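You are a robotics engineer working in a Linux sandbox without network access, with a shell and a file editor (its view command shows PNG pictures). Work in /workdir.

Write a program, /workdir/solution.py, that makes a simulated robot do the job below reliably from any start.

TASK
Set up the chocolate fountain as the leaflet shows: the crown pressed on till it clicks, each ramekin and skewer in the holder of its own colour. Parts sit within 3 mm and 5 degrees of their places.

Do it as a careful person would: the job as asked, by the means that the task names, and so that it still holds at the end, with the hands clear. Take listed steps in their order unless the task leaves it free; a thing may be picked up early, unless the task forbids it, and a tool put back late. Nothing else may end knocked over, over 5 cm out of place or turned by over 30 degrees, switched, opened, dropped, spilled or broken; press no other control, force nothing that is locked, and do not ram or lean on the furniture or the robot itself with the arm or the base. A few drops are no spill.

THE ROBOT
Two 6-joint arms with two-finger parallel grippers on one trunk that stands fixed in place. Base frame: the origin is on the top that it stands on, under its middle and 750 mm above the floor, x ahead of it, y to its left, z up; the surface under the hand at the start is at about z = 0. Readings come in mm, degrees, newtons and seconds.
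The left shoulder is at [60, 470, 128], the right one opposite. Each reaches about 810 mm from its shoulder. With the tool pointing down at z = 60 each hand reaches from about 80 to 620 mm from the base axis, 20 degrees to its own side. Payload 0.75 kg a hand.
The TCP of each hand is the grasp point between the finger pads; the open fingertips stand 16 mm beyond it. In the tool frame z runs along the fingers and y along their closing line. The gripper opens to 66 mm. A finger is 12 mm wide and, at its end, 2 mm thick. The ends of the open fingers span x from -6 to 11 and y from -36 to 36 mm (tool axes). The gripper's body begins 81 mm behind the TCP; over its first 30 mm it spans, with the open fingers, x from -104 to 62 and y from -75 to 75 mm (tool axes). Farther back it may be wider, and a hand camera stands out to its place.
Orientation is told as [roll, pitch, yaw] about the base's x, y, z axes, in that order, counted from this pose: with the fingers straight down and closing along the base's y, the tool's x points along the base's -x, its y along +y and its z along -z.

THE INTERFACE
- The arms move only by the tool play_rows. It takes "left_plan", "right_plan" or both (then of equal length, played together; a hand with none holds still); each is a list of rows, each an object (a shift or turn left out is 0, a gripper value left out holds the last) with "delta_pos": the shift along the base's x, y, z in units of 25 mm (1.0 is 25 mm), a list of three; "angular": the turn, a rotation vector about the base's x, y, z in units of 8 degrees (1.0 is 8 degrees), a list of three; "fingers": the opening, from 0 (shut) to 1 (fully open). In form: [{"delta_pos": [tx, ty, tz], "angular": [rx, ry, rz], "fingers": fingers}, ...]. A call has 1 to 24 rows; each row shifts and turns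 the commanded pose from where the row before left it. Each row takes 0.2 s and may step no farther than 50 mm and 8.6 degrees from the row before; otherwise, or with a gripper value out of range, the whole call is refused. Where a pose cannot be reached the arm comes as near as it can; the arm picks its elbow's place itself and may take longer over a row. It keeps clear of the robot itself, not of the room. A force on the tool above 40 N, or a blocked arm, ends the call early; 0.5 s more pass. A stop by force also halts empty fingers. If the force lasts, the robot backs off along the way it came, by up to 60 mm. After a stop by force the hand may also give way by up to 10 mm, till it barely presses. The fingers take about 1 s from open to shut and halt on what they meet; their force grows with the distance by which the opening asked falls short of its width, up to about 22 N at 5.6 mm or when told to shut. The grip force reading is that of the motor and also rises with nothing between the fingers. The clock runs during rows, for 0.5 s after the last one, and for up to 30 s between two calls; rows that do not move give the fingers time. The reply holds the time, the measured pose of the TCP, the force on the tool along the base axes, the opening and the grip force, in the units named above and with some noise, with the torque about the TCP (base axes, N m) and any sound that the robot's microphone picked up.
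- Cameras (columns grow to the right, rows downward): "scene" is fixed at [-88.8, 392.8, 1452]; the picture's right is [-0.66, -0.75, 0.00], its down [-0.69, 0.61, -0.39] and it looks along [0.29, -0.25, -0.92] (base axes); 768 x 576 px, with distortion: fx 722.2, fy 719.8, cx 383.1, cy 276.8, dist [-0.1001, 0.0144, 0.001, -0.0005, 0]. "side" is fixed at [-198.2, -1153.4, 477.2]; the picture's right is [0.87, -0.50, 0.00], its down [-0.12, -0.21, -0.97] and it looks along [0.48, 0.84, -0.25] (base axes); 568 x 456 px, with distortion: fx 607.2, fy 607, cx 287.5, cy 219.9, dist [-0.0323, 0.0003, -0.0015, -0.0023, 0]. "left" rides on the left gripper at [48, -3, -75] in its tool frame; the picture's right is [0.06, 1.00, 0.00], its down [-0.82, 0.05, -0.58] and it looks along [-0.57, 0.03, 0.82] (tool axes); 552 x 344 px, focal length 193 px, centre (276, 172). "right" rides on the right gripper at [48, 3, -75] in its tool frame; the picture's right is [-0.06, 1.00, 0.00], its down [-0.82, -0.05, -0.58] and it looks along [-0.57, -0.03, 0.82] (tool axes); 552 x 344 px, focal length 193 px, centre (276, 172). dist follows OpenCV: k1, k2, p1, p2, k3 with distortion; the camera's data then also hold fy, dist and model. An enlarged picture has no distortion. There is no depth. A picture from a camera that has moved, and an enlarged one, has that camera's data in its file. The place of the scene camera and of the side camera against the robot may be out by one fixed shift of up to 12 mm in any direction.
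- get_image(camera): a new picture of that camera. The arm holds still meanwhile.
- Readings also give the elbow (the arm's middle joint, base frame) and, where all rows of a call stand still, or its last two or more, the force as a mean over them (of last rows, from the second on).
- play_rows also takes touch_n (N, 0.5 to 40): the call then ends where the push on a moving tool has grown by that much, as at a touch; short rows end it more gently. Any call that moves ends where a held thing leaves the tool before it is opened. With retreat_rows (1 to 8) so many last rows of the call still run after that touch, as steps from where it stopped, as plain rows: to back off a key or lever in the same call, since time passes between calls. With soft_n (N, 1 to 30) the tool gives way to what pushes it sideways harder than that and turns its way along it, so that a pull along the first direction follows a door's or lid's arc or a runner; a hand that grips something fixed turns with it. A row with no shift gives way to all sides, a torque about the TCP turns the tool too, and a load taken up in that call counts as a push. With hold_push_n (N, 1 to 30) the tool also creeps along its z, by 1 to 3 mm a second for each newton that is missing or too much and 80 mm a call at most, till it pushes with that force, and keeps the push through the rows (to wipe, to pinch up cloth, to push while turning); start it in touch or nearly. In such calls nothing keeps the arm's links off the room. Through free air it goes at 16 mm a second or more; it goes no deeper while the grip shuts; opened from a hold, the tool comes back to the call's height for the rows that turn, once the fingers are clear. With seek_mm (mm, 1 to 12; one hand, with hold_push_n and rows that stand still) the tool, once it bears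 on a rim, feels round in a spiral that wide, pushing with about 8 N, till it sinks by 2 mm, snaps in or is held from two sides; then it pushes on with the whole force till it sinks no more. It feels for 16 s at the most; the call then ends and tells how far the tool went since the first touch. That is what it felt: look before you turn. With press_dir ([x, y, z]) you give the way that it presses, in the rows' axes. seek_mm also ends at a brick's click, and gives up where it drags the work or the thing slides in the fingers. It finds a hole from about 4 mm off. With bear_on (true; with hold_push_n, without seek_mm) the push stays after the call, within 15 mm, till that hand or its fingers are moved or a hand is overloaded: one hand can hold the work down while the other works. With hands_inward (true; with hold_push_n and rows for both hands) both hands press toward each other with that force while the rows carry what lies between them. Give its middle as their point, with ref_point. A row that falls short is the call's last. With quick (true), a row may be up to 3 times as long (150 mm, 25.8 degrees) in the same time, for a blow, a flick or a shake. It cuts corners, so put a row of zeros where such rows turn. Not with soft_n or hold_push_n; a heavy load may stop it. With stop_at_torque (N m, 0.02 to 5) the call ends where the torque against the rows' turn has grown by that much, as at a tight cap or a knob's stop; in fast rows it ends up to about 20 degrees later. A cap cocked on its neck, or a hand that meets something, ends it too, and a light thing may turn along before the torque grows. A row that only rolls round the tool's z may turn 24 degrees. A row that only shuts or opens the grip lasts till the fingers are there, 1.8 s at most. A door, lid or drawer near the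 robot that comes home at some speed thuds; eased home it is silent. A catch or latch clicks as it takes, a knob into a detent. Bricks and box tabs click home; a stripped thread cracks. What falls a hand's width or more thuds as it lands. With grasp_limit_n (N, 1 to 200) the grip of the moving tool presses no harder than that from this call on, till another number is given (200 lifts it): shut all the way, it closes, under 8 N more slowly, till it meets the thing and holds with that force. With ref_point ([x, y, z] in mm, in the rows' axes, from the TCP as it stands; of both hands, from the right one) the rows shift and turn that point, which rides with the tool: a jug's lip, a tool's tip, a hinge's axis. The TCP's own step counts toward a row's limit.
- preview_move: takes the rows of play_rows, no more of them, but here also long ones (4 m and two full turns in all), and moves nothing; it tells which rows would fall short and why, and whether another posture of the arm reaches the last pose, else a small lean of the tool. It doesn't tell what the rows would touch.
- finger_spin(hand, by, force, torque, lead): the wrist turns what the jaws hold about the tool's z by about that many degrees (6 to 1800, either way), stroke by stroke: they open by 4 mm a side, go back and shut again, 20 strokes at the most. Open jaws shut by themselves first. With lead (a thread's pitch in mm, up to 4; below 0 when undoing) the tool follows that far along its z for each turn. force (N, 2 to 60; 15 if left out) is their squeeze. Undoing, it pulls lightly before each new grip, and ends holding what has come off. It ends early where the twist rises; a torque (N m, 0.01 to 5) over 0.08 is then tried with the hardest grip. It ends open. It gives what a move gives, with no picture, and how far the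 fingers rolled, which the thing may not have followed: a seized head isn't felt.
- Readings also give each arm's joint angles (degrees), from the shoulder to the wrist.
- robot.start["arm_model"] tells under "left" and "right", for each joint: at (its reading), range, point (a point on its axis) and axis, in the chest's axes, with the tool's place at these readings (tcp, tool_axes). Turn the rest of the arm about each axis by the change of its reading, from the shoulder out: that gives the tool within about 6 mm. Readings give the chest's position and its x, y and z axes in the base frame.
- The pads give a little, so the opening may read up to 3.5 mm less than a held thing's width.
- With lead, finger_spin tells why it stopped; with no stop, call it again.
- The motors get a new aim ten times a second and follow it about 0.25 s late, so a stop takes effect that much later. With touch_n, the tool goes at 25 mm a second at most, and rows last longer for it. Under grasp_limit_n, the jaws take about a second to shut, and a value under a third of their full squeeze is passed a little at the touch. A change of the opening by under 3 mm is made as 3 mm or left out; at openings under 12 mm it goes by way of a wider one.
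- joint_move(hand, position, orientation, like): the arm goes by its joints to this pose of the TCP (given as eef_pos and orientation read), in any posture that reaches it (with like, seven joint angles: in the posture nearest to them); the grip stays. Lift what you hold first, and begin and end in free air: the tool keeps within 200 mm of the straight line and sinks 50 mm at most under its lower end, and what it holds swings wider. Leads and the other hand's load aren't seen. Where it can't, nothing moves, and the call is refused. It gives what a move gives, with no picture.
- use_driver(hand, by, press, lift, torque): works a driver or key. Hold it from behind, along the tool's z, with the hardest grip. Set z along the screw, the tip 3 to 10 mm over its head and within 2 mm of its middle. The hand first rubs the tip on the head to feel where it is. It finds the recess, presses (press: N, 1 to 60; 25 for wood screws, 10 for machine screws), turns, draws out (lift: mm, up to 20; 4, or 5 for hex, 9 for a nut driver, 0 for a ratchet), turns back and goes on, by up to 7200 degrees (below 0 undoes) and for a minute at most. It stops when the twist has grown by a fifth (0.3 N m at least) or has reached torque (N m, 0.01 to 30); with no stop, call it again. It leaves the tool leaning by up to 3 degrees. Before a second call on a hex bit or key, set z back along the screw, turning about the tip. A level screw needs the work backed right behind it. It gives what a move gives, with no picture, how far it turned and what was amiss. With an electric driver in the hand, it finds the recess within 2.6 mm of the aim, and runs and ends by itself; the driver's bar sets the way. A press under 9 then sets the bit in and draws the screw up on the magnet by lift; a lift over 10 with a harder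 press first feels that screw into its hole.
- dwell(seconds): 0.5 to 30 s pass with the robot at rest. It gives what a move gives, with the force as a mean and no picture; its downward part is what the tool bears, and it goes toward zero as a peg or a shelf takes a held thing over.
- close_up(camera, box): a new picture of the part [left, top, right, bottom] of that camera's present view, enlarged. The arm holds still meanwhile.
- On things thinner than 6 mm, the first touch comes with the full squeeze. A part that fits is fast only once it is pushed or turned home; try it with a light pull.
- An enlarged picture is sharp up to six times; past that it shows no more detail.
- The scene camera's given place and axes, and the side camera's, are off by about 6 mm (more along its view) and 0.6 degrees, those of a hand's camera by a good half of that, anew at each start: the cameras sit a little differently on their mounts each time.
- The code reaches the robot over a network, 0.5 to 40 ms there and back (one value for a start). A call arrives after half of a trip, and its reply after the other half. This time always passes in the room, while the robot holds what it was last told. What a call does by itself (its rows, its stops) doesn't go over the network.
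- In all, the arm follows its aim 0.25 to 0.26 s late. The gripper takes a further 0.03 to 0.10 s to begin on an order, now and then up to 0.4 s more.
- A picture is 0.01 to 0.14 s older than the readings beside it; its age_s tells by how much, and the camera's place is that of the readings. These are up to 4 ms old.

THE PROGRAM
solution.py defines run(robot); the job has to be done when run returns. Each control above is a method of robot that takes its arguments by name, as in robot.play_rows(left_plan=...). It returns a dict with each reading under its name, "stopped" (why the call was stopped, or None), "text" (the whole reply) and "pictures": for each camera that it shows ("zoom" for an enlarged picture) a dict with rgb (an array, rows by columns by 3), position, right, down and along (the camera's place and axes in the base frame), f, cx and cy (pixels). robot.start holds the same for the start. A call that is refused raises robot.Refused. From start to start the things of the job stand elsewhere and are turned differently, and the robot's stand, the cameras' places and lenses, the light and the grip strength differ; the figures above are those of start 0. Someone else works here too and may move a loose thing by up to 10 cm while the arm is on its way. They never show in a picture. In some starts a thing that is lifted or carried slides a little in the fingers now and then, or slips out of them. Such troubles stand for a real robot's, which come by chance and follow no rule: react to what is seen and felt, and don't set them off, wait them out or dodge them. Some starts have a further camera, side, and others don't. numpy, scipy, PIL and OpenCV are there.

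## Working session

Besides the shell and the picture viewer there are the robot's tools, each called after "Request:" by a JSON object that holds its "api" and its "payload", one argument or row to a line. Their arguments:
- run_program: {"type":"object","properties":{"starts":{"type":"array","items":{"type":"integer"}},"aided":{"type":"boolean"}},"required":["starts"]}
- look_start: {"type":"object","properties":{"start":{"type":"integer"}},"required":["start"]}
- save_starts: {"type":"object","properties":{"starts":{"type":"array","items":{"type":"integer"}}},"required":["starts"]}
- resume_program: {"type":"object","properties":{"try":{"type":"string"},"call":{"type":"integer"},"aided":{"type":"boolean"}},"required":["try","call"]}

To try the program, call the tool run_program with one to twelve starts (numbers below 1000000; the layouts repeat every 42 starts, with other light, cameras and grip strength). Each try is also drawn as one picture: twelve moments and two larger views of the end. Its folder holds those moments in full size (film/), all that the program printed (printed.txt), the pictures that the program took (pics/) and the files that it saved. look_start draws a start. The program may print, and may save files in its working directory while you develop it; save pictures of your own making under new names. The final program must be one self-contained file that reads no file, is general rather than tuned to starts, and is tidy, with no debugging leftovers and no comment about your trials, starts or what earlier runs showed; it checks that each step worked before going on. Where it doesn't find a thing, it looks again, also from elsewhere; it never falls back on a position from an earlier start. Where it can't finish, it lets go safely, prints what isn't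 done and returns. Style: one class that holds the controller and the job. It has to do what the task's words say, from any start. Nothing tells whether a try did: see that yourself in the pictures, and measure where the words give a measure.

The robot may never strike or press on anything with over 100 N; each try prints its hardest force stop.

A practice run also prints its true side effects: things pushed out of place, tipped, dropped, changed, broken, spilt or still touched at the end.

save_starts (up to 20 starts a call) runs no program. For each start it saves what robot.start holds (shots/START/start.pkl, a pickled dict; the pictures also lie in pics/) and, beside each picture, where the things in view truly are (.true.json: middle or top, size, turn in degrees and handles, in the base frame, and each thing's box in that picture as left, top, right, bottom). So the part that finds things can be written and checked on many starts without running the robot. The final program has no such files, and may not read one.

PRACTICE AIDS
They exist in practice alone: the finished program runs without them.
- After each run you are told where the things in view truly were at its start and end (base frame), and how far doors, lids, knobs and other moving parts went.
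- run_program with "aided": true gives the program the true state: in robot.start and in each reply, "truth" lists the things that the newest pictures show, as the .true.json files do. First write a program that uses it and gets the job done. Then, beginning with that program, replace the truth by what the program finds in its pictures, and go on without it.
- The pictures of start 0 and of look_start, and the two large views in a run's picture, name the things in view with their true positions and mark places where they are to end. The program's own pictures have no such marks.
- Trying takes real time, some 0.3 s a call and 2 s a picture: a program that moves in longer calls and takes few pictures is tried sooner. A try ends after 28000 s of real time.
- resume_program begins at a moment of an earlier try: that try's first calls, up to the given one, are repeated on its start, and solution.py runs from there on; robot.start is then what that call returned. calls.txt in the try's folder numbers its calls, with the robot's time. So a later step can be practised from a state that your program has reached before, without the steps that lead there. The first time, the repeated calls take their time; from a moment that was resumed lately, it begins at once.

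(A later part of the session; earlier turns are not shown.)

```bash
cd /workdir/dev; sed -n 1290,1700p job.py
```

```text
        """Whether the part could lie there without being inside something else."""
        points, centre = apply(frame, surface_points(part.kind)), middle(part.kind, frame)
        if (not self.on_table(centre[None])[0] or points[:, 2].min() < -14
                or any(norm(centre - spot) < 15 for spot in part.refuted)):
            return False
        for thing in [self.base] + self.parts:
            if thing is not part and thing.frame is not None:
                alike = thing.kind == part.kind or not (thing is self.base or thing.placed)
                reach = max(0.6 * SHAPES[thing.kind][0].profile[:, 0].max(), 15)
                if alike and norm((centre - middle(thing.kind, thing.frame))[:2]) < reach:
                    return False
                if (distance_from(SHAPES[thing.kind], thing.frame, points) < 0.5).mean() > 0.2:
                    return False
        return True

    def newness(self, part, frame):
        """How much of the part, at frame, lies where the table has changed since it was last surely seen."""
        points = surface_points(part.kind)
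        points = apply(frame, points[norm(points[:, :2]) > 4])
        return changed_share(part.backdrop.view, self.last_glance,
                             points[~hidden(self.others([part]), self.last_glance.frame[:3, 3], points)])

    def is_genuine(self, part, fit):
        """Whether a fit shows the part itself, and not edges of things that are known to be there."""
        view, frame = fit.view, fit.frame
        if not fit.score or part.kind == "skewer" and seen_end_on(fit):
            return False
        whole = visible_edges(view, [(SHAPES[part.kind], frame)], cropped=False)
        if len(fit.edges.points) < 0.45 * len(whole.points):
            return False
        if part.backdrop and norm(frame[:3, 3] - part.backdrop.place[:3, 3]) > 30 and self.newness(part, frame) < 0.55:
            return False
        known = visible_edges(view, self.others([part]), gap=2, most=20000).points
        scale = norm(middle(part.kind, frame) - view.frame[:3, 3]) / view.focal
        gaps = KDTree(pixels(view, known)).query(pixels(view, fit.edges.points))[0] * scale
        return (gaps < 0.9).mean() < 0.55 and self.is_free(part, self.rested(part, frame, view))

    def fit_upright(self, part, tiles):
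        """The best fits of the part standing upright anywhere on the tiles."""
        hits = [hit + (view,) for place, view in tiles
                for hit in scan(view, SHAPES[part.kind], [pose(position=place)], CELL, 5)]
        hits = sorted((hit for hit in hits if self.is_free(part, hit[1])), key=lambda hit: -hit[0])
        tilt = 2 if part.kind == "auger" else 5.5
        fits = [self.fit_part(view, part, frame, (4, 4, 6), tilt) for _, frame, view in hits[:5]]
        return [self.look_closer(fit.view.camera, part, fit.frame, (2, 2, 5), tilt) for fit in telling(fits)[:1]]

    def fit_lying(self, part, view, spot):
        """The best fits of the part lying near a spot in any tilt."""
        shape, tilts = SHAPES[part.kind], KINDS[part.kind].rests
        if part.kind == "skewer" and part.tries < 5:
            tilts = (76, 88, 100)
        elif part.backdrop or part.tries > 1:
            tilts += tuple(tilt for tilt in range(0, 181, 18) if min(abs(np.subtract(tilts, tilt))) > 8)
        hits = [hit for tilt in tilts for hit in scan(
            view, shape, self.resting_poses(part.kind, tilt, spot), 5 + 0.7 * shape[0].radius, 3, 1)]
        hits.sort(key=lambda hit: -hit[0])
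        return telling(self.fit_part(view, part, frame, (3, 3, 5), 7) for _, frame in hits[:30])[:5]

    def oddities(self, tiles):
        """Spots on the table that stand out from the wood and that no known thing accounts for."""
        ticks = np.arange(-CELL - 30, CELL + 31, 2.0)
        square, known = np.stack(np.broadcast_arrays(ticks[:, None], ticks, 15), -1), []
        for thing in self.fixtures + self.parts:
            for item in SHAPES[thing.kind] if thing.frame is not None else ():
                points = apply(thing.frame, surface_points(item.name) + item.at)
                known.append(points[points[:, 2] > 2 * BOARD_TOP + 4] if among(thing, self.fixtures) else points)
        plans = []
        for place, view in tiles:
            view, grid = Record(**{**vars(view), "mask": view.mask.copy()}), place + square
            for points in filter(len, known):
                local = apply(inverse(view.frame), points)
                if local[:, 2].min() > 20:
                    cover(view, local)
            plans.append((view, grid, self.on_table(grid.reshape(-1, 3)).reshape(len(ticks), -1)))
        spots = sorted(odd_spots(plans), key=lambda odd: -odd[0] / (1 + (norm(odd[1] - self.base.frame[:3, 3]) < 140)))
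        return [spot * (1, 1, 0) + self.floor(spot) * UP for _, spot in spots[:7]]

    def novelties(self, part):
        """Spots that have changed since the part was last seen at rest; the one that it left comes last."""
        view, reach, spots = self.last_glance, SHAPES[part.kind][0].radius, []
        scale = view.focal / view.frame[2, 3]
        strength = cv2.GaussianBlur(changes(part.backdrop.view, view), (0, 0), 0.3 * reach * scale)
        summits = np.argwhere((strength == cv2.dilate(strength, np.ones((9, 9)))) & (strength > 0.03))
        for k in peaks(summits, strength[tuple(summits.T)], 20, 0.5 * reach * scale):
            ray = view.frame[:3, :3] @ np.r_[summits[k, ::-1] - view.centre, view.focal]
            points = view.frame[:3, 3] + ray / ray[2] * (np.arange(260, -2, -2)[:, None] - view.frame[2, 3])
            spots.append(points[(self.height_over(points, part) < 1).argmax()])
        spots = [spot for spot in spots if self.on_table(spot[None])[0]][:6]
        return sorted(spots, key=lambda spot: norm((spot - middle(part.kind, part.backdrop.place))[:2]) < 0.7 * reach)

    def accept(self, parts, fits, least):
        """Notes the best of these rival fits if it is good enough; else gives them all back."""
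        for fit in sorted(fits, key=lambda fit: -fit.evidence):
            part = missing(parts).get(fit.kind)
            if part and fit.evidence >= least and self.is_genuine(part, fit):
                self.note(part, fit)
                return []
        return fits

    def search_spots(self, parts, camera, spots, doubtful=()):
        """Seeks parts in any tilt at the spots, and takes the best doubtful fits last.  True if all show."""
        doubtful = list(doubtful)
        for spot in spots:
            if missing(parts):
                view = self.take_view(camera, spot, 110)
                doubtful += self.accept(parts, [fit for part in missing(parts).values()
                                                for fit in self.fit_lying(part, view, spot)], CERTAIN)
        for _ in parts:
            self.accept(parts, doubtful, LIKELY + 0.03)
        return not missing(parts)

    def search(self, parts, tiles):
        """Seeks parts on the tiles: upright anywhere, then in any tilt at the oddities.  True if all show."""
        doubtful = []
        for name in [part.kind for part in parts if part.kind != "skewer"]:
            doubtful += self.accept(parts, self.fit_upright(missing(parts)[name], tiles), CERTAIN)
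        return self.search_spots(parts, tiles[0][1].camera, self.oddities(tiles), doubtful)

    def look_closer(self, camera, part, frame, shift, tilt):
        view = self.take_view(camera, apply(frame, surface_points(part.kind)), 10 + 2 * np.max(shift))
        return self.fit_part(view, part, frame, shift, tilt)

    def match_ends(self, part, fit):
        """The best fit of a lying auger, whose flights match as well when it is reversed or a turn or two off."""
        frame, centre = self.rested(part, fit.frame, fit.view), SHAPES["auger"][0].middle
        view = self.take_view(fit.view.camera, apply(frame, surface_points("auger")), 40)
        guesses = [frame @ twist(np.r_[0, 0, shift, flip, 0, 0], centre)
                   for flip in (0, np.pi) for shift in range(-26, 27, 13)]
        return max((self.fit_part(view, part, guess, 3, 4) for guess in guesses), key=lambda fit: fit.score)

    def note(self, part, fit):
        """Records where a part was found.  It keeps the colour that it had, unless it is another of its kind."""
        if part.kind == "auger" and fit.frame[2, 2] < 0.9:
            fit = self.match_ends(part, fit)
        if part.kind in HOLDERS:
            colour = colour_of(fit)
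            lost = [other for other in self.parts if other.kind == part.kind and other.frame is None]
            if all(other.colour is not None for other in lost):
                twin = min(lost, key=lambda other: norm(other.colour - colour))
                colour, twin.colour = twin.colour, part.colour
            part.colour = colour
        part.frame, part.trust = self.rested(part, fit.frame, fit.view), fit.evidence

    def match_colours(self):
        """Gives each loose ramekin and skewer the free holder that is most like it in colour."""
        for name, colours in self.holder_colours.items():
            parts = [part for part in self.parts if part.kind == name and part.colour is not None]
            free = [k for k in range(len(colours)) if all(part.holder != k for part in parts if part.placed)]
            loose = [part for part in parts if not part.placed]
            if loose:
                for i, k in zip(*linear_sum_assignment([norm(colours[free] - part.colour) ** 2 for part in loose])):
                    loose[i].holder = free[k]

    def rate_rack(self, view, rack):
        """Merit and pose of the six places along a rack's line whose outlines and colours best suit the skewers."""
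        def fit_rack(frame):
            fit = locate(view, [(SHAPES["full rack"], frame)], frame[:3, 3], doubt_of(frame, (3, 3, 1), 0.3, 2))
            return fit.move @ frame

        rack, sample, merits = fit_rack(rack), Record(kind="skewer"), []
        fits = [self.fit_part(view, sample, rack @ pose(position=(0, SOCKET_PITCH * (k - 5.5), 0)), 1.5, 2)
                for k in range(12)]
        scores = np.array([fit.score if len(fit.edges.points) >= 25 else FOUND for fit in fits])
        colours = np.array([colour_of(fit) for fit in fits])
        for six in (slice(k, k + 6) for k in range(7)):
            merits.append(scores[six].mean() * likeness(colours[six], self.holder_colours["skewer"]))
        return max(merits), fit_rack(rack @ pose(position=(0, SOCKET_PITCH * (np.argmax(merits) - 3), 0)))

    def find_rack(self, tiles):
        """Finds the row of skewers, and with it the board, which has to carry the base, and the leaflet."""
        yaws, hits, camera = turn(2, np.arange(-6, 7, 3) * DEG), [], tiles[0][1].camera
        for place, view in tiles:
            for score, frame in scan(view, SHAPES["full rack"], pose(yaws, place + BOARD_TOP * UP), CELL, 3):
                base = (self.base.frame - frame)[:2, 3]
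                if (base > BOARD[0] + 60).all() and (base < BOARD[1] - 60).all():
                    hits.append((score, frame))
        places, scores = np.array([frame[:3, 3] * (1, 0.2, 1) for _, frame in hits]), np.array([s for s, _ in hits])
        ends = np.array([(0, y * SOCKET_PITCH, z) for y in (-6, 6) for z in (0, 130)])
        rated = [self.rate_rack(self.take_view(camera, apply(hits[k][1], ends), 15), hits[k][1])
                 for k in peaks(places, scores, 6, 15)]
        merit, rack = max(rated, key=lambda pair: pair[0], default=(0, None))
        if merit < FOUND:
            return False
        self.rack = pose(turn(2, math.atan2(rack[1, 0], rack[0, 0])), rack[:3, 3] * (1, 1, 0))
        self.fixtures.append(Record(kind="rack", frame=rack))
        self.sockets = [rack @ pose(position=socket) for socket in SOCKETS]
        view = self.take_view(camera, apply(rack, ends * (1, 0.45, 1)), 15)
        for socket in self.sockets:
            part = self.add_part("skewer")
            fit = self.fit_part(view, part, socket, 1, 2)
            if fit.score >= FOUND and len(fit.edges.points) >= 40:
                self.note(part, fit)
        return True

    def add_part(self, name):
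        self.parts.append(Record(kind=name, frame=None, last_seen=None, refuted=[], colour=None, holder=None,
                                 spot=None, placed=False, tries=0, backdrop=None, trust=0))
        return self.parts[-1]

    def survey(self):
        """Finds the parts; any that doesn't show yet is sought again when its turn comes."""
        looks = self.looks(WORKSPACE, 45)
        tiles = next(looks)
        if not any(self.find_rack(some) for some in itertools.chain([tiles], looks)):
            raise RuntimeError("the skewers' rack doesn't show")
        self.park_both()
        for name in ("basin",) + ON_THE_TOWER[:3] + ("tower", "auger") + ("ramekin",) * 3 + ("crown",):
            self.add_part(name)
        self.search([part for part in self.parts if part.frame is None], tiles)
        self.fixtures += [Record(kind="stand", frame=pose(position=part.frame[:3, 3]))
                          for part in self.parts if part.kind == "auger" and part.frame is not None]
        self.match_colours()
        # Far holders are filled first, so that nothing stands between the hand's camera and the next one.
        self.parts.sort(key=lambda part: (ORDER.index(part.kind), 0 if part.holder is None else -self.seat(part)[0, 3]))

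    def glance(self):
        """Looks over the whole table, checks loose parts where it has changed, and keeps the view for later."""
        self.park_both()
        view = self.take_view("scene", WORKSPACE, CELL)
        self.last_glance = Record(**{name: getattr(view, name)
                                     for name in ("frame", "focal", "centre", "size", "rgb", "mask")})
        self.review([part for part in self.parts if part.backdrop and part.frame is not None and not part.placed
                     and self.newness(part, part.frame) > 0.3])
        for part in self.parts:
            if part.frame is not None and part.last_seen is None:
                part.backdrop = Record(view=self.last_glance, place=part.frame)

    def find_again(self, part):
        """Seeks a part that is not where it was: there first, then where the table has changed, then all over."""
        if part.backdrop and self.newness(part, part.backdrop.place) < 0.3:
            part.backdrop = None
        guesses = [(part.last_seen, 5, 8)] if part.last_seen is not None else []
        if part.kind not in HOLDERS or part.holder is not None:
            guesses.append((self.seat(part), (3, 3, 5), 6))
        if part.kind == "skewer":
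            guesses += [(socket, 1.5, 2) for socket in self.sockets if self.is_free(part, socket)]
        self.accept([part], [self.look_closer("scene", part, *guess) for guess in guesses], 0.62)
        if not (part.frame is not None or part.backdrop and self.search_spots([part], "scene", self.novelties(part))
                or any(self.search([part], tiles) for tiles in self.looks(WORKSPACE, 45))):
            part.refuted.clear()
            raise RuntimeError("the " + part.kind + " can't be found")
        self.match_colours()

    @staticmethod
    def lose(part):
        if part.frame is not None:
            part.last_seen, part.frame, part.placed = part.frame, None, False

    def review(self, parts):
        """Checks with the scene camera that parts in plain sight are where they should be."""
        def is_missing(fit):
            return len(fit.edges.points) >= 30 and fit.score < FOUND

        parts = [part for part in parts if part.frame is not None and not among(part, self.held())]
        if parts:
            view = self.take_view("scene", np.concatenate([outline(part) for part in parts]), 15)
            for part in parts:
                shift = 1.2 if part.placed and part.kind != "skewer" else 2.5
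                if (is_missing(self.fit_part(view, part, part.frame, shift, shift))
                        and is_missing(self.look_closer("scene", part, part.frame, shift, shift))):
                    self.lose(part)

    def review_base(self):
        """Follows the base, and what stands on it, if the scene camera shows that it has moved."""
        placed, frame = [part for part in self.parts if part.placed], self.base.frame
        view = self.take_view("scene", frame[:3, 3], 170)
        fit = locate(view, bodies([self.base]), frame[:3, 3], doubt_of(frame, (3, 3, 0.1), 0.02, 1.5),
                     self.others([self.base]))
        move = fit.move
        if fit.score < FOUND - 0.1 and len(fit.edges.points) > 100:
            found = self.find_base()
            move = pose(turn(2, math.atan2(found[1, 0], found[0, 0])), (*found[:2, 3], BOARD_TOP)) @ inverse(frame)
        if norm(apply(move @ frame, circle(120, 0, 4)) - apply(frame, circle(120, 0, 4))).max() > 1.5:
            for thing in [self.base] + placed:
                thing.frame = move @ thing.frame

    # ------------------------------------------------------------ choosing grips

    def held(self):
        return [arm.part for arm in self.arms.values() if arm.part]

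    def seat(self, part):
        """Where the part is to go: its place on the base, or a spot where it is set aside."""
        if part.spot is not None:
            return part.spot
        holder = HOLDERS[part.kind][0][part.holder] if part.kind in HOLDERS else 0
        return self.base.frame @ pose(position=KINDS[part.kind].seat * UP + holder)

    def lift_for(self, part, grip):
        """How far the part has to be raised to come free, also from the fountain itself."""
        off = apply(inverse(self.seat(part)), part.frame[:3, 3])
        return max(grip.lift, (KINDS[part.kind].rise - off[2]) * (norm(off[:2]) < 15))

    def hold_for(self, part, grip, lean):
        """The part's pose in the tool's frame when the tool leans by so many degrees from its axis."""
        rotation, point = turn(1, -lean * DEG) @ DOWNWARD, apply(part.frame, (grip.low + 6) * UP)
        depth = min(grip.depth, max(3.0, point[2] - self.floor(point) - 1.5))
        corner = 6.25 * abs(math.sin(lean * DEG))
        height = depth * math.cos(lean * DEG) + (grip.low + corner if abs(lean) <= 90 else grip.high - corner)
        return inverse(pose(rotation, height * UP - rotation @ (3.2, 0, FINGER[0, 0] - depth)))

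    @staticmethod
    def wide_enough(part):
        if part.kind == "skewer" and part.frame[2, 2] < 0.5:
            return 19
        return min(FULL_OPENING, max(KINDS[part.kind].width + 12, 26))

    @staticmethod
    def way_out(tool, frame, name):
        """The shift that takes the open fingers off a part."""
        back = -tool[..., :3, 2] + 0.4 * UP
        tips = apply(inverse(frame), apply(tool, (3, 0, FINGER[0, 0])))
        above = np.maximum(0, SHAPES[name][0].profile[:, 1].max() - tips[..., 2])
        return back / norm(back)[..., None] * (28 + np.minimum(above, 25))[..., None]

    def stances(self, arm, part, grip, hold, frame, rise, spins):
        """Cost and tool pose for each way round a part at frame: to come or go open, and to lift or lower it."""
        tools = frame @ pose(turn(2, spins)) @ inverse(hold)
        out, joints = self.way_out(tools, frame, part.kind), solve(arm.shoulder, tools)
        moves = [solve(arm.shoulder, shifted(tools, shift), joints)
                 for shift in (out / 2, out, rise * UP / 2, rise * UP)]
        cost = strain(joints)
        for moved in moves:
            cost = np.maximum(cost, strain(moved))
            cost[abs(moved - joints).max(1) > 50 * DEG] = np.inf
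        for failed in self.failed_stances:
            unlike = ((tools - failed)[:, :3] ** 2 / (0.4, 0.4, 0.4, 40 ** 2)).sum((1, 2))
            cost += 4 * np.exp(-unlike)
        able = np.flatnonzero(cost < np.inf)
        if len(able):
            was, part.frame = part.frame, frame
            away = [] if self.other(arm).part and frame is was else [self.other(arm)]
            gaps = [self.clearance(arm, posture[able], self.wide_enough(part), ignore=away, close=[part]) + more
                    for posture, more in ((joints, 0), (moves[0], 0), (moves[1], -3))]
            gaps += [self.clearance(arm, posture[able], grip.width, ignore=away + [part]) for posture in moves[2:]]
            gaps, part.frame = np.array(gaps), was
            cost[able] += np.where(gaps.min(0) < self.least_gap, np.inf, (np.maximum(0, 14 - gaps) ** 2).sum(0) / 50)
        return cost, tools

    def best_stance(self, arm, part, grip, hold, frame, rise, near=None):
        """Cost and tool pose of the cheapest stance; with near, among those close to that tool pose."""
        spins, extra = np.arange(0, 360, 10) * DEG, 0
        if frame[2, 2] < 0.9:
            spins = np.r_[spins, math.atan2(frame[2, 1], frame[2, 0]) + np.array([0, np.pi])]
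        if near is not None:
            between = inverse(frame) @ near @ hold
            turns = np.array([0, -5, 5, -10, 10, -15, 15])
            spins = math.atan2(between[1, 0] - between[0, 1], between[0, 0] + between[1, 1]) + turns * DEG
            extra = abs(turns) / 5
        cost, tools = self.stances(arm, part, grip, hold, frame, rise, spins)
        return cost.min(), tools[(cost + extra).argmin()]

    def plan(self, part, goal, rise, arms=None, grip=None):
        """The best arm and lean to take the part where it lies and bring it to the goal; cost inf if none."""
        grip, best = grip or KINDS[part.kind], Record(cost=np.inf)
        lift = 0 if among(part, self.held()) else self.lift_for(part, grip)
        for lean in sorted(grip.leans, key=lambda lean: abs(lean - grip.lean)):
            hold = self.hold_for(part, grip, lean)
            for arm in arms or self.arms.values():
                cost = ((lean - grip.lean) / min(30, np.ptp(grip.leans) / 3)) ** 2
                if cost < best.cost:
                    more, tool = self.best_stance(arm, part, grip, hold, part.frame, lift)
                    cost += more
                if cost < best.cost:
                    cost += self.best_stance(arm, part, grip, hold, goal, rise)[0]
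                if cost < best.cost:
                    best = Record(cost=cost, arm=arm, grip=grip, hold=hold, tool=tool, lift=lift, lean=lean)
        return best

    def spare_poses(self, part):
        """Poses in which the part can be set down with room round it: upright ones, then lying ones."""
        grid = np.array([(x, y, 0.0) for x in range(130, int(self.rack[0, 3]) - 70, 15) for y in range(-400, 401, 15)])
        reach = SHAPES[part.kind][0].radius + 8
        level = self.floor(grid, reach) == self.floor(grid, -reach)
        grid[:, 2] = self.floor(grid)
        room = np.minimum.reduce([norm(grid[:, :2] - shoulder[:2]) - 170 for shoulder in SHOULDERS.values()]
                                 + [norm(grid[:, :2]) - 90])
        for thing in self.fixtures + self.parts:
            if thing is not part and thing.frame is not None:
                for item in SHAPES[thing.kind]:
                    centre = apply(thing.frame, item.at + item.middle)
                    room = np.minimum(room, norm((grid - centre)[:, :2]) - item.radius)
        grid, room = grid[level & (room > reach)], room[level & (room > reach)]
        merit = np.minimum(room - reach, 35) - 0.1 * norm(grid - self.base.frame[:3, 3] * (0.8, 0.3, 1))
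        spots = grid[peaks(grid, merit, 6, 70)]
        poses = [pose(position=spot) for spot in spots if part.kind != "skewer"]
        tilts = (83, 68) if part.kind == "skewer" else [tilt for tilt in KINDS[part.kind].rests if tilt > 80]
        for tilt, spot in itertools.product(tilts, spots[:2]):
            frames = self.resting_poses(part.kind, tilt, spot)
            poses += list(frames[::len(frames) // 6])
        return poses

    def plan_relay(self, part, limit):
        """A plan that sets the part down where a second grip can bring it home, both cheaper than limit."""
        was, best = part.frame, Record(cost=np.inf)
        for spot in self.spare_poses(part):
            part.frame = spot
            onward = self.plan(part, self.seat(part), KINDS[part.kind].rise).cost
            part.frame = was
            if onward < min(limit, best.cost):
                plan = self.plan(part, spot, KINDS[part.kind].lift)
                plan.cost, plan.spot = max(plan.cost, onward), spot
                best = plan if plan.cost < min(limit, best.cost) else best
            if best.cost < 4:
                break
        return best

    def plan_passing(self, part):
        """A plan that brings a skewer to its holder by way of the other hand."""
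        was, best = part.frame, Record(cost=np.inf)
        for placer in self.arms.values():
```

```bash
cd /workdir/dev; sed -n 1700,2120p job.py
```

```text
        for placer in self.arms.values():
            part.frame = self.meeting()
            onward = self.plan(part, self.seat(part), KINDS[part.kind].rise, [placer]).cost
            part.frame = was
            for arm, grip, bother in ((self.other(placer), BY_THE_NECK, 3), (placer, BY_THE_END, 8)):
                if onward + bother < best.cost:
                    plan = self.plan(part, self.meeting(), 0, [arm], grip)
                    plan.cost = max(plan.cost, onward) + bother
                    best = plan if plan.cost < best.cost else best
        return best

    # ------------------------------------------------------------ taking

    def aim_at(self, arm, part, plan, tool):
        """Looks at the part from just off the tool's pose; gives the pose that grips it and how far aside to come."""
        planned, grasped, aside = middle(part.kind, part.frame), apply(part.frame, 105 * UP), np.zeros(3)
        self.approach(arm, tool, self.way_out(tool, part.frame, part.kind))
        if not self.look_at(arm.side, part, 3, 3, least=LIKELY):
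            part.refuted.append(planned)
            self.lose(part)
            raise RuntimeError("the " + part.kind + " is not where it was")
        if self.held():
            error = apply(part.frame, 105 * UP) - grasped
            arm.shoulder, part.frame = arm.shoulder - error, shifted(part.frame, -error)
        else:
            near = [other for other in self.parts if other is not part and not other.placed
                    and other.frame is not None and norm(middle(other.kind, other.frame) - planned) < 230]
            self.review(near)
            if any(other.frame is None for other in near):
                raise RuntimeError("something has been moved")
            if part.kind == "skewer" and part.frame[2, 2] > 0.99:
                # The fingers are to stand it upright in its socket, where it would wedge if it leant.
                across = np.cross(UP, np.cross(tool[:3, 1], UP))
                lean = across * (across @ part.frame[:3, 2])
                part.frame, aside = with_axis(part.frame, part.frame[:3, 2] - lean), 85 * lean
        self.least_gap = min(self.least_gap, 0)
        cost, tool = self.best_stance(arm, part, plan.grip, plan.hold, part.frame, plan.lift, near=tool)
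        if cost == np.inf:
            raise RuntimeError("no room for the fingers at the " + part.kind)
        return tool, aside

    def close_in(self, arm, part, plan):
        """Goes to the part and grips it."""
        tool = self.stance = plan.tool
        arm.opening = self.wide_enough(part)
        for _ in range(3):
            tool, aside = self.aim_at(arm, part, plan, tool)
            out = self.way_out(tool, part.frame, part.kind)
            if norm(shifted(tool, out)[:3, 3] - self.tool(arm)[:3, 3]) < 12:
                break
        self.glide(arm, shifted(tool, 0.6 * out + aside))
        self.glide(arm, shifted(tool, 0.1 * out + aside), step=8)
        self.settle(arm, tool, PADS, 1.2, 0.8, 1.3)
        if norm(apply(self.tool(arm), PADS) - apply(tool, PADS)) > 5:
            raise RuntimeError("the fingers don't get round the " + part.kind)
        width = self.set_fingers(arm, 0)
        if not plan.grip.width - 6 < width < plan.grip.width + 4:
            raise RuntimeError("the grip on the " + part.kind + " failed")
        arm.part, arm.grip, arm.hold, arm.opening = part, plan.grip, inverse(self.tool(arm)) @ part.frame, width
        arm.sighted, self.least_gap = False, GAPS[0]

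    def lift(self, arm, height):
        """Raises the part; lets it go again if it drags its rack up with it or slides in the fingers."""
        part, start, hold = arm.part, self.tool(arm), arm.hold
        if part.kind == "skewer":
            self.glide(arm, shifted(start, 18 * UP), step=6)
            if self.tool(arm)[2, 3] < start[2, 3] + 14 - part.tries / 2:
                self.glide(arm, shifted(start, -2 * UP), step=6)
                self.release(arm)
                raise RuntimeError("the skewer sticks")
        self.glide(arm, shifted(start, height * UP), step=8)
        self.look_in_hand(arm)
        slide = (middle(part.kind, start @ hold) - middle(part.kind, start @ arm.hold))[2]
        if slide > 3 and part.kind not in ("auger", "tower", "skewer") and part.tries < 6:
            self.glide(arm, shifted(start, (slide + 4) * UP), step=6)
            self.glide(arm, shifted(start, (slide - 1) * UP), step=3, learn=0)
            self.release(arm)
            raise RuntimeError("the " + part.kind + " slid in the fingers")

    def fetch(self, part):
        """Picks the part up in the way that gets it to its place, directly or by a detour; gives the arm."""
        for self.least_gap in GAPS:
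            plan = self.plan(part, self.seat(part), KINDS[part.kind].rise)
            if plan.cost > (4 if part.kind == "skewer" else 10):
                detour = self.plan_passing(part) if part.kind == "skewer" else self.plan_relay(part, plan.cost - 3)
                plan = detour if detour.cost < plan.cost else plan
            if plan.cost < np.inf:
                break
        else:
            self.lose(part)
            raise RuntimeError("no grip suits the " + part.kind)
        self.close_in(plan.arm, part, plan)
        part.last_seen, part.refuted, part.trust = None, [], 1
        part.backdrop = Record(view=self.last_glance, place=part.frame)
        self.lift(plan.arm, plan.lift)
        part.spot = getattr(plan, "spot", None)
        return plan.arm

    def meeting(self):
        """Where a skewer is passed from hand to hand: between the mast and the fountain."""
        return pose(position=(max(self.base.frame[0, 3] - 150, 160), 0, 150))

    def hand_over(self, giver):
        """Passes a skewer to the other hand, which takes whichever end of the handle is free."""
        part, taker = giver.part, self.other(giver)
        cost, tool = self.best_stance(giver, part, giver.grip, giver.hold, self.meeting(), 0)
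        if cost == np.inf:
            raise RuntimeError("the skewer can't be held out")
        self.approach(giver, tool, 0)
        self.look_in_hand(giver)
        for self.least_gap in (GAPS[0], 1, -1):
            if giver.grip is BY_THE_NECK:
                plan = self.plan(part, self.seat(part), KINDS[part.kind].rise, [taker])
            else:
                plan = self.plan(part, part.frame, 0, [taker], BY_THE_NECK)
            if plan.cost < np.inf:
                break
        else:
            raise RuntimeError("the other hand can't take the skewer")
        self.close_in(taker, part, plan)
        giver.part, giver.opening = None, 30
        self.set_fingers(giver, giver.opening)
        away = self.tool(giver)
        self.glide(giver, shifted(away, -60 * away[:3, 2]), step=15)
        self.park(giver)
        self.look_in_hand(taker)
        return taker

    # ------------------------------------------------------------ placing

    def align(self, arm, part, view, point):
        """Corrects the arm's model so that near a point it agrees with what the part goes on."""
        if part.kind in ON_THE_TOWER:
            group = [other for other in self.parts if other.placed and other.kind in ("tower",) + ON_THE_TOWER]
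        else:
            group = [self.base] + [other for other in self.parts if other.placed and other.kind in ORDER[:2]]
        fit = locate(view, bodies(group), point, doubt_of(self.base.frame, 1.8, 0.4, 0.5), self.others(group))
        if fit.score < FOUND or len(fit.edges.points) < 20:
            return False
        arm.shoulder, view.frame = arm.shoulder - fit.motion[:3], shifted(view.frame, -fit.motion[:3])
        part.frame = shifted(part.frame, -fit.motion[:3])
        return True

    def seat_view(self, arm, part):
        """A view of the part and the surroundings of its seat."""
        around = circle(30, -25, 8) if part.kind in ON_THE_TOWER else circle(90, 0, 8)
        return self.take_view(arm.side, np.r_[outline(part), apply(self.seat(part), around)], 15)

    def look_at_seat(self, arm, height):
        """Measures the part in the hand and what it goes on in one view.  False if the latter doesn't show."""
        part = arm.part
        part.frame = self.tool(arm) @ arm.hold
        view = self.seat_view(arm, part)
        self.look_in_hand(arm, view)
        return self.align(arm, part, view, apply(self.seat(part), height * UP))

    def over_seat(self, arm, height):
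        """The tool's pose that holds its part so high over the seat, turned as it is now."""
        seat = self.seat(arm.part)
        frame = with_axis(self.tool(arm) @ arm.hold, seat[:3, 2])
        return pose(frame[:3, :3], seat[:3, 3] + height * UP) @ inverse(arm.hold)

    def height(self, arm):
        """How high the held part is over its seat."""
        return apply(self.tool(arm), arm.hold[:3, 3])[2] - self.seat(arm.part)[2, 3]

    def press(self, arm, height, aside=0, stir=0.0):
        """Lowers the part toward a height, stirring it round at the end; tells the height it got to."""
        goal = shifted(self.over_seat(arm, height), aside)
        path = self.line(arm, goal, 4)
        if stir:
            turns = [polar(stir * min(1, k / 3, (18 - k) / 3), 45 * k) for k in range(1, 19)]
            path += list(solve(arm.shoulder, shifted(goal, np.array(turns)), path[-1]))
        self.follow(arm, path, learn=0)
        self.check_grip(arm)
        return self.height(arm)

    def descend(self, arm, height):
        """Lowers the part in stages, so that it can't be forced if it jams."""
        while self.height(arm) > height + 6:
            aim = max(height, self.height(arm) - 24)
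            if self.press(arm, aim) > aim + 6 and self.press(arm, aim, stir=2) > aim + 6:
                raise RuntimeError("the " + arm.part.kind + " jams")

    def pass_gate(self, arm, height, level, aside):
        """Lines the part up over a narrow place and lowers it in; backs off and tries again if it sticks."""
        nudges = (NUDGES - (KINDS[arm.part.kind].near, 0, 0)) @ turn(2, self.joints(arm)[0]).T
        for attempt, nudge in enumerate(nudges):
            self.descend(arm, height + 6)
            if self.height(arm) < height + 1.5:
                self.glide(arm, self.over_seat(arm, height + 6), step=6)
            if aside < 2:
                self.look_at_seat(arm, height + level)
            self.settle(arm, shifted(self.over_seat(arm, height + 4), nudge), apply(arm.hold, level * UP),
                        aside, 2.5, 5)
            if (aside >= 2 or self.press(arm, height - 8, nudge) < height - 3.5
                    or self.press(arm, height - 9, nudge, 2.5 + attempt / 3) < height - (2 if attempt > 1 else 3.5)):
                return
        raise RuntimeError("the " + arm.part.kind + " doesn't go in")

    def press_home(self, arm):
        """Presses the part down till it bears on its seat, and the crown till it clicks."""
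        part = arm.part
        if part.kind == "crown" and part.spot is None:
            for push in (4, 10, 16, 22, 28, 34):
                self.press(arm, -push)
                if self.clicked:
                    return
        elif self.press(arm, -3) > min(KINDS[part.kind].gates[-1][0] / 3, 3.5) and part.spot is None:
            self.press(arm, -6, stir=2)

    def place(self, arm):
        """Brings the held part over its seat, lowers it home and lets it go."""
        part = arm.part
        details, home = KINDS[part.kind], part.spot is None
        rise, gates = (details.rise, details.gates) if home else (details.lift, ())
        cost, tool = self.best_stance(arm, part, arm.grip, arm.hold, self.seat(part), rise)
        if cost == np.inf:
            raise RuntimeError("the " + part.kind + " can't be placed as it is held")
        self.stance, arm.sighted = tool, False
        self.approach(arm, tool, rise * UP)
        if part.kind == "skewer" and home:
            self.sight_tip(arm)
        if not home:
            self.look_in_hand(arm)
        elif not self.look_at_seat(arm, gates[0][0]):
            self.review_base()
        if norm(self.over_seat(arm, rise)[:2, 3] - self.tool(arm)[:2, 3]) > 35:
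            raise RuntimeError("the " + part.kind + " is not over its place")
        self.glide(arm, self.over_seat(arm, gates[0][0] + 14 if gates else rise - 8))
        for gate in gates:
            self.pass_gate(arm, *gate)
        self.descend(arm, 4)
        if part.kind == "skewer" and home and part.tries < 7:
            self.check_entered(arm)
        self.press_home(arm)
        self.release(arm)
        view = self.seat_view(arm, part)
        if home:
            self.align(arm, part, view, part.frame[:3, 3])
        if part.kind == "skewer" and home:
            part.frame = self.seat(part)
            found = self.fit_part(view, part, part.frame, 1.5, 1.5).score > FOUND + 0.1
        else:
            found = self.look_at(arm.side, part, 1.5, 2, view)
        part.spot = None
        if not found:
            self.lose(part)

    def release(self, arm):
        """Eases the push, opens the fingers and draws the hand away."""
        self.follow(arm, [self.joints(arm)], learn=0)
        part, tool = arm.part, self.tool(arm)
        part.frame = tool @ arm.hold
        arm.part, arm.opening = None, self.wide_enough(part)
        self.set_fingers(arm, arm.opening)
        self.glide(arm, shifted(tool, self.way_out(tool, part.frame, part.kind)), step=8)

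    def check_seated(self, part):
        """Counts the part as placed if it was last seen in its seat."""
        if part.frame is not None:
            seat = self.seat(part)
            off = inverse(seat) @ part.frame
            slack = 1.8 if part.kind in ("auger", "skewer") else 1
            seated = max(norm(off[:2, 3]) / 3.5, abs(off[2, 3]) / 3, angle_between(off[:3, 2], UP) / DEG / 4.5) < slack
            part.placed = seated and (part.kind != "crown" or self.clicked or part.tries > 3)
            if part.placed:
                part.frame = pose(with_axis(part.frame, UP)[:3, :3], seat[:3, 3])
        return part.placed

    # ------------------------------------------------------------ recovering

    def back_off(self, arm):
        """Takes the hand clear of the work, with its part if that is still between the fingers."""
        part = arm.part
        # Only the tower can slide on to a narrower step of its own and still be held.
        if part and self.set_fingers(arm, 0) < (27 if part.kind == "tower" else arm.opening - 4):
            part.frame, part.spot, arm.part = self.tool(arm) @ arm.hold, None, None
            self.lose(part)
        if arm.part:
            part.frame, arm.opening = self.tool(arm) @ arm.hold, self.reading[arm.side + "_opening"]
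            if self.clearance(arm, self.joints(arm), arm.opening, (part, arm.hold)) < 20:
                self.glide(arm, shifted(self.tool(arm), self.lift_for(part, arm.grip) * UP), step=8, learn=0)
        elif not arm.parked:
            self.set_fingers(arm, arm.opening)
            tool = self.tool(arm)
            if self.clearance(arm, self.joints(arm), arm.opening) < 15:
                self.glide(arm, shifted(tool, 15 * UP - 35 * tool[:3, 2]), step=8, learn=0)

    def set_aside(self, arm):
        """Puts the held part down in a free spot or, failing that, on whatever lies below."""
        part = arm.part
        for spot in self.spare_poses(part):
            if self.best_stance(arm, part, arm.grip, arm.hold, spot, KINDS[part.kind].lift)[0] < np.inf:
                part.spot = spot
                self.attempt(self.place, arm)
                break
        if arm.part:
            for _ in range(30):
                goal = shifted(self.tool(arm), -15 * UP)
                if not self.follow(arm, self.line(arm, goal, 5), learn=0) or self.tool(arm)[2, 3] > goal[2, 3] + 7:
                    break
            self.release(arm)
            self.lose(part)
        part.spot = None

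    def recover(self, part):
        """Gets back to a known state after a step went wrong."""
        if self.stance is not None:
            self.failed_stances.append(self.stance)
        self.least_gap = GAPS[0]
        for arm in sorted(self.arms.values(), key=lambda arm: arm.part is not None):
            self.attempt(self.back_off, arm)
            if arm.part is None and self.other(arm).part:
                self.attempt(self.park, arm)
        for arm in self.arms.values():
            if arm.part is None:
                self.park(arm)
            elif part.tries % 2 == 0 and arm.grip is KINDS["skewer"]:
                arm.grip = BY_THE_END
            elif self.stance is None and part.tries > 1 or part.tries % (6 if part.kind == "skewer" else 2) == 0:
                self.set_aside(arm)
                self.park(arm)
        if not self.held():
            self.review_all()
            if part.tries % 3 == 0 and part.trust < CERTAIN + 0.05:
                # A thing that can't be got at may have been mistaken for the part.
                self.lose(part)
                part.refuted += [middle(part.kind, part.last_seen)] if part.last_seen is not None else []

    def review_all(self):
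        self.review_base()
        loose = [part for part in self.parts if part.frame is not None and not part.placed]
        for side in (-1, 1):
            self.review([part for part in loose if part.frame is not None
                         and side * (part.frame[1, 3] - self.base.frame[1, 3]) > 0])
        self.review([part for part in self.parts if part.placed])

    def attempt(self, step, *arguments):
        """Runs a step and tells whether it got through."""
        try:
            step(*arguments)
        except self.troubles as trouble:
            self.last_trouble = str(trouble)
            return False
        return True

    # ------------------------------------------------------------ the whole job

    def get_ready(self):
        self.park_both()
        self.fixtures, self.parts, self.sightings = [], [], []
        self.base = self.rack = None
        self.base = Record(kind="base", frame=self.find_base())
        self.fixtures.append(self.base)
        self.calibrate()
        self.register_scene()
        self.survey()

    def install(self, part):
        """Brings a part to its place, or a stage nearer to it."""
        arm, self.stance = next((arm for arm in self.arms.values() if arm.part is part), None), None
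        if arm is None:
            self.glance()
            for lost in self.parts:
                if lost is not part and lost.frame is None and lost.tries < 2:
                    lost.tries += not self.attempt(self.find_again, lost)
            if part.frame is None:
                self.find_again(part)
            self.park_both()
            if self.check_seated(part):
                return
            arm = self.fetch(part)
        else:
            self.look_in_hand(arm)
        while arm.grip is not KINDS[part.kind]:
            arm = self.hand_over(arm)
        self.place(arm)
        self.check_seated(part)

    def finish(self):
        for arm in self.arms.values():
            if arm.part:
                self.attempt(self.set_aside, arm)
            self.park(arm)
        self.review_all()

    def run(self):
        if not any(self.attempt(self.get_ready) for _ in range(3)):
            print("Not done: nothing was set up, because", self.last_trouble)
            return
        for _ in range(3):
            while todo := [part for part in self.parts if not part.placed]:
                part = min((part for part in todo if part.kind == todo[0].kind),
                           key=lambda part: (not among(part, self.held()), part.tries // 2))
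                part.tries += 1
                if part.tries > 10:
                    break
                if not self.attempt(self.install, part):
                    self.attempt(self.recover, part)
            self.attempt(self.finish)
            if todo or all(part.placed for part in self.parts):
                break
        left = [part.kind for part in self.parts if not part.placed]
        if left:
            print("Not in place:", ", ".join(left), "-", self.last_trouble)
        elif not self.clicked:
            print("All parts are in place, but the crown was not heard to click.")
        else:
            print("The fountain is set up.")


def run(robot):
    FountainJob(robot).run()
```

```bash
cd /workdir/dev; cat mk.sh; tail -c 200 src/b_vision.py | cat -A | tail -4; head -3 src/c_kinds.py | cat -A; head -4 src/b_vision.py | cat -A; head -4 src/d_job.py | cat -A; tail -3 src/a_geometry.py | cat -A
```

```text
#!/bin/sh
cd /workdir/dev; cat src/a_geometry.py src/b_vision.py src/c_kinds.py src/d_job.py > job.py; python -c "import job"
an(0)$
    products, sizes = colours @ wanted.T, (norm(colours.ravel()), norm(wanted.ravel()))$
    return products[linear_sum_assignment(-products)].sum() / (sizes[1] * max(sizes[0], 0.7 * sizes[1]))$
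$
# ---------------------------------------------------------------- the job$
$
def kind(width, low, depth, lean, lift, rests=(), seat=None, gates=(), leans=range(-90, 91, 5), high=None, near=1):$
# ---------------------------------------------------------------- fitting shapes to pictures$
$
def solid_edges(item, eye, gap):$
    """Points on a solid's creases and outline as seen from eye, their directions and weights."""$
class FountainJob:$
    """The controller of both arms and the job that they do."""$
$
    def __init__(self, robot):$
    return np.concatenate([circle(r, z, int(np.clip(r / 2.5, 4, 16))) for r, z in rings])$
$
$
```

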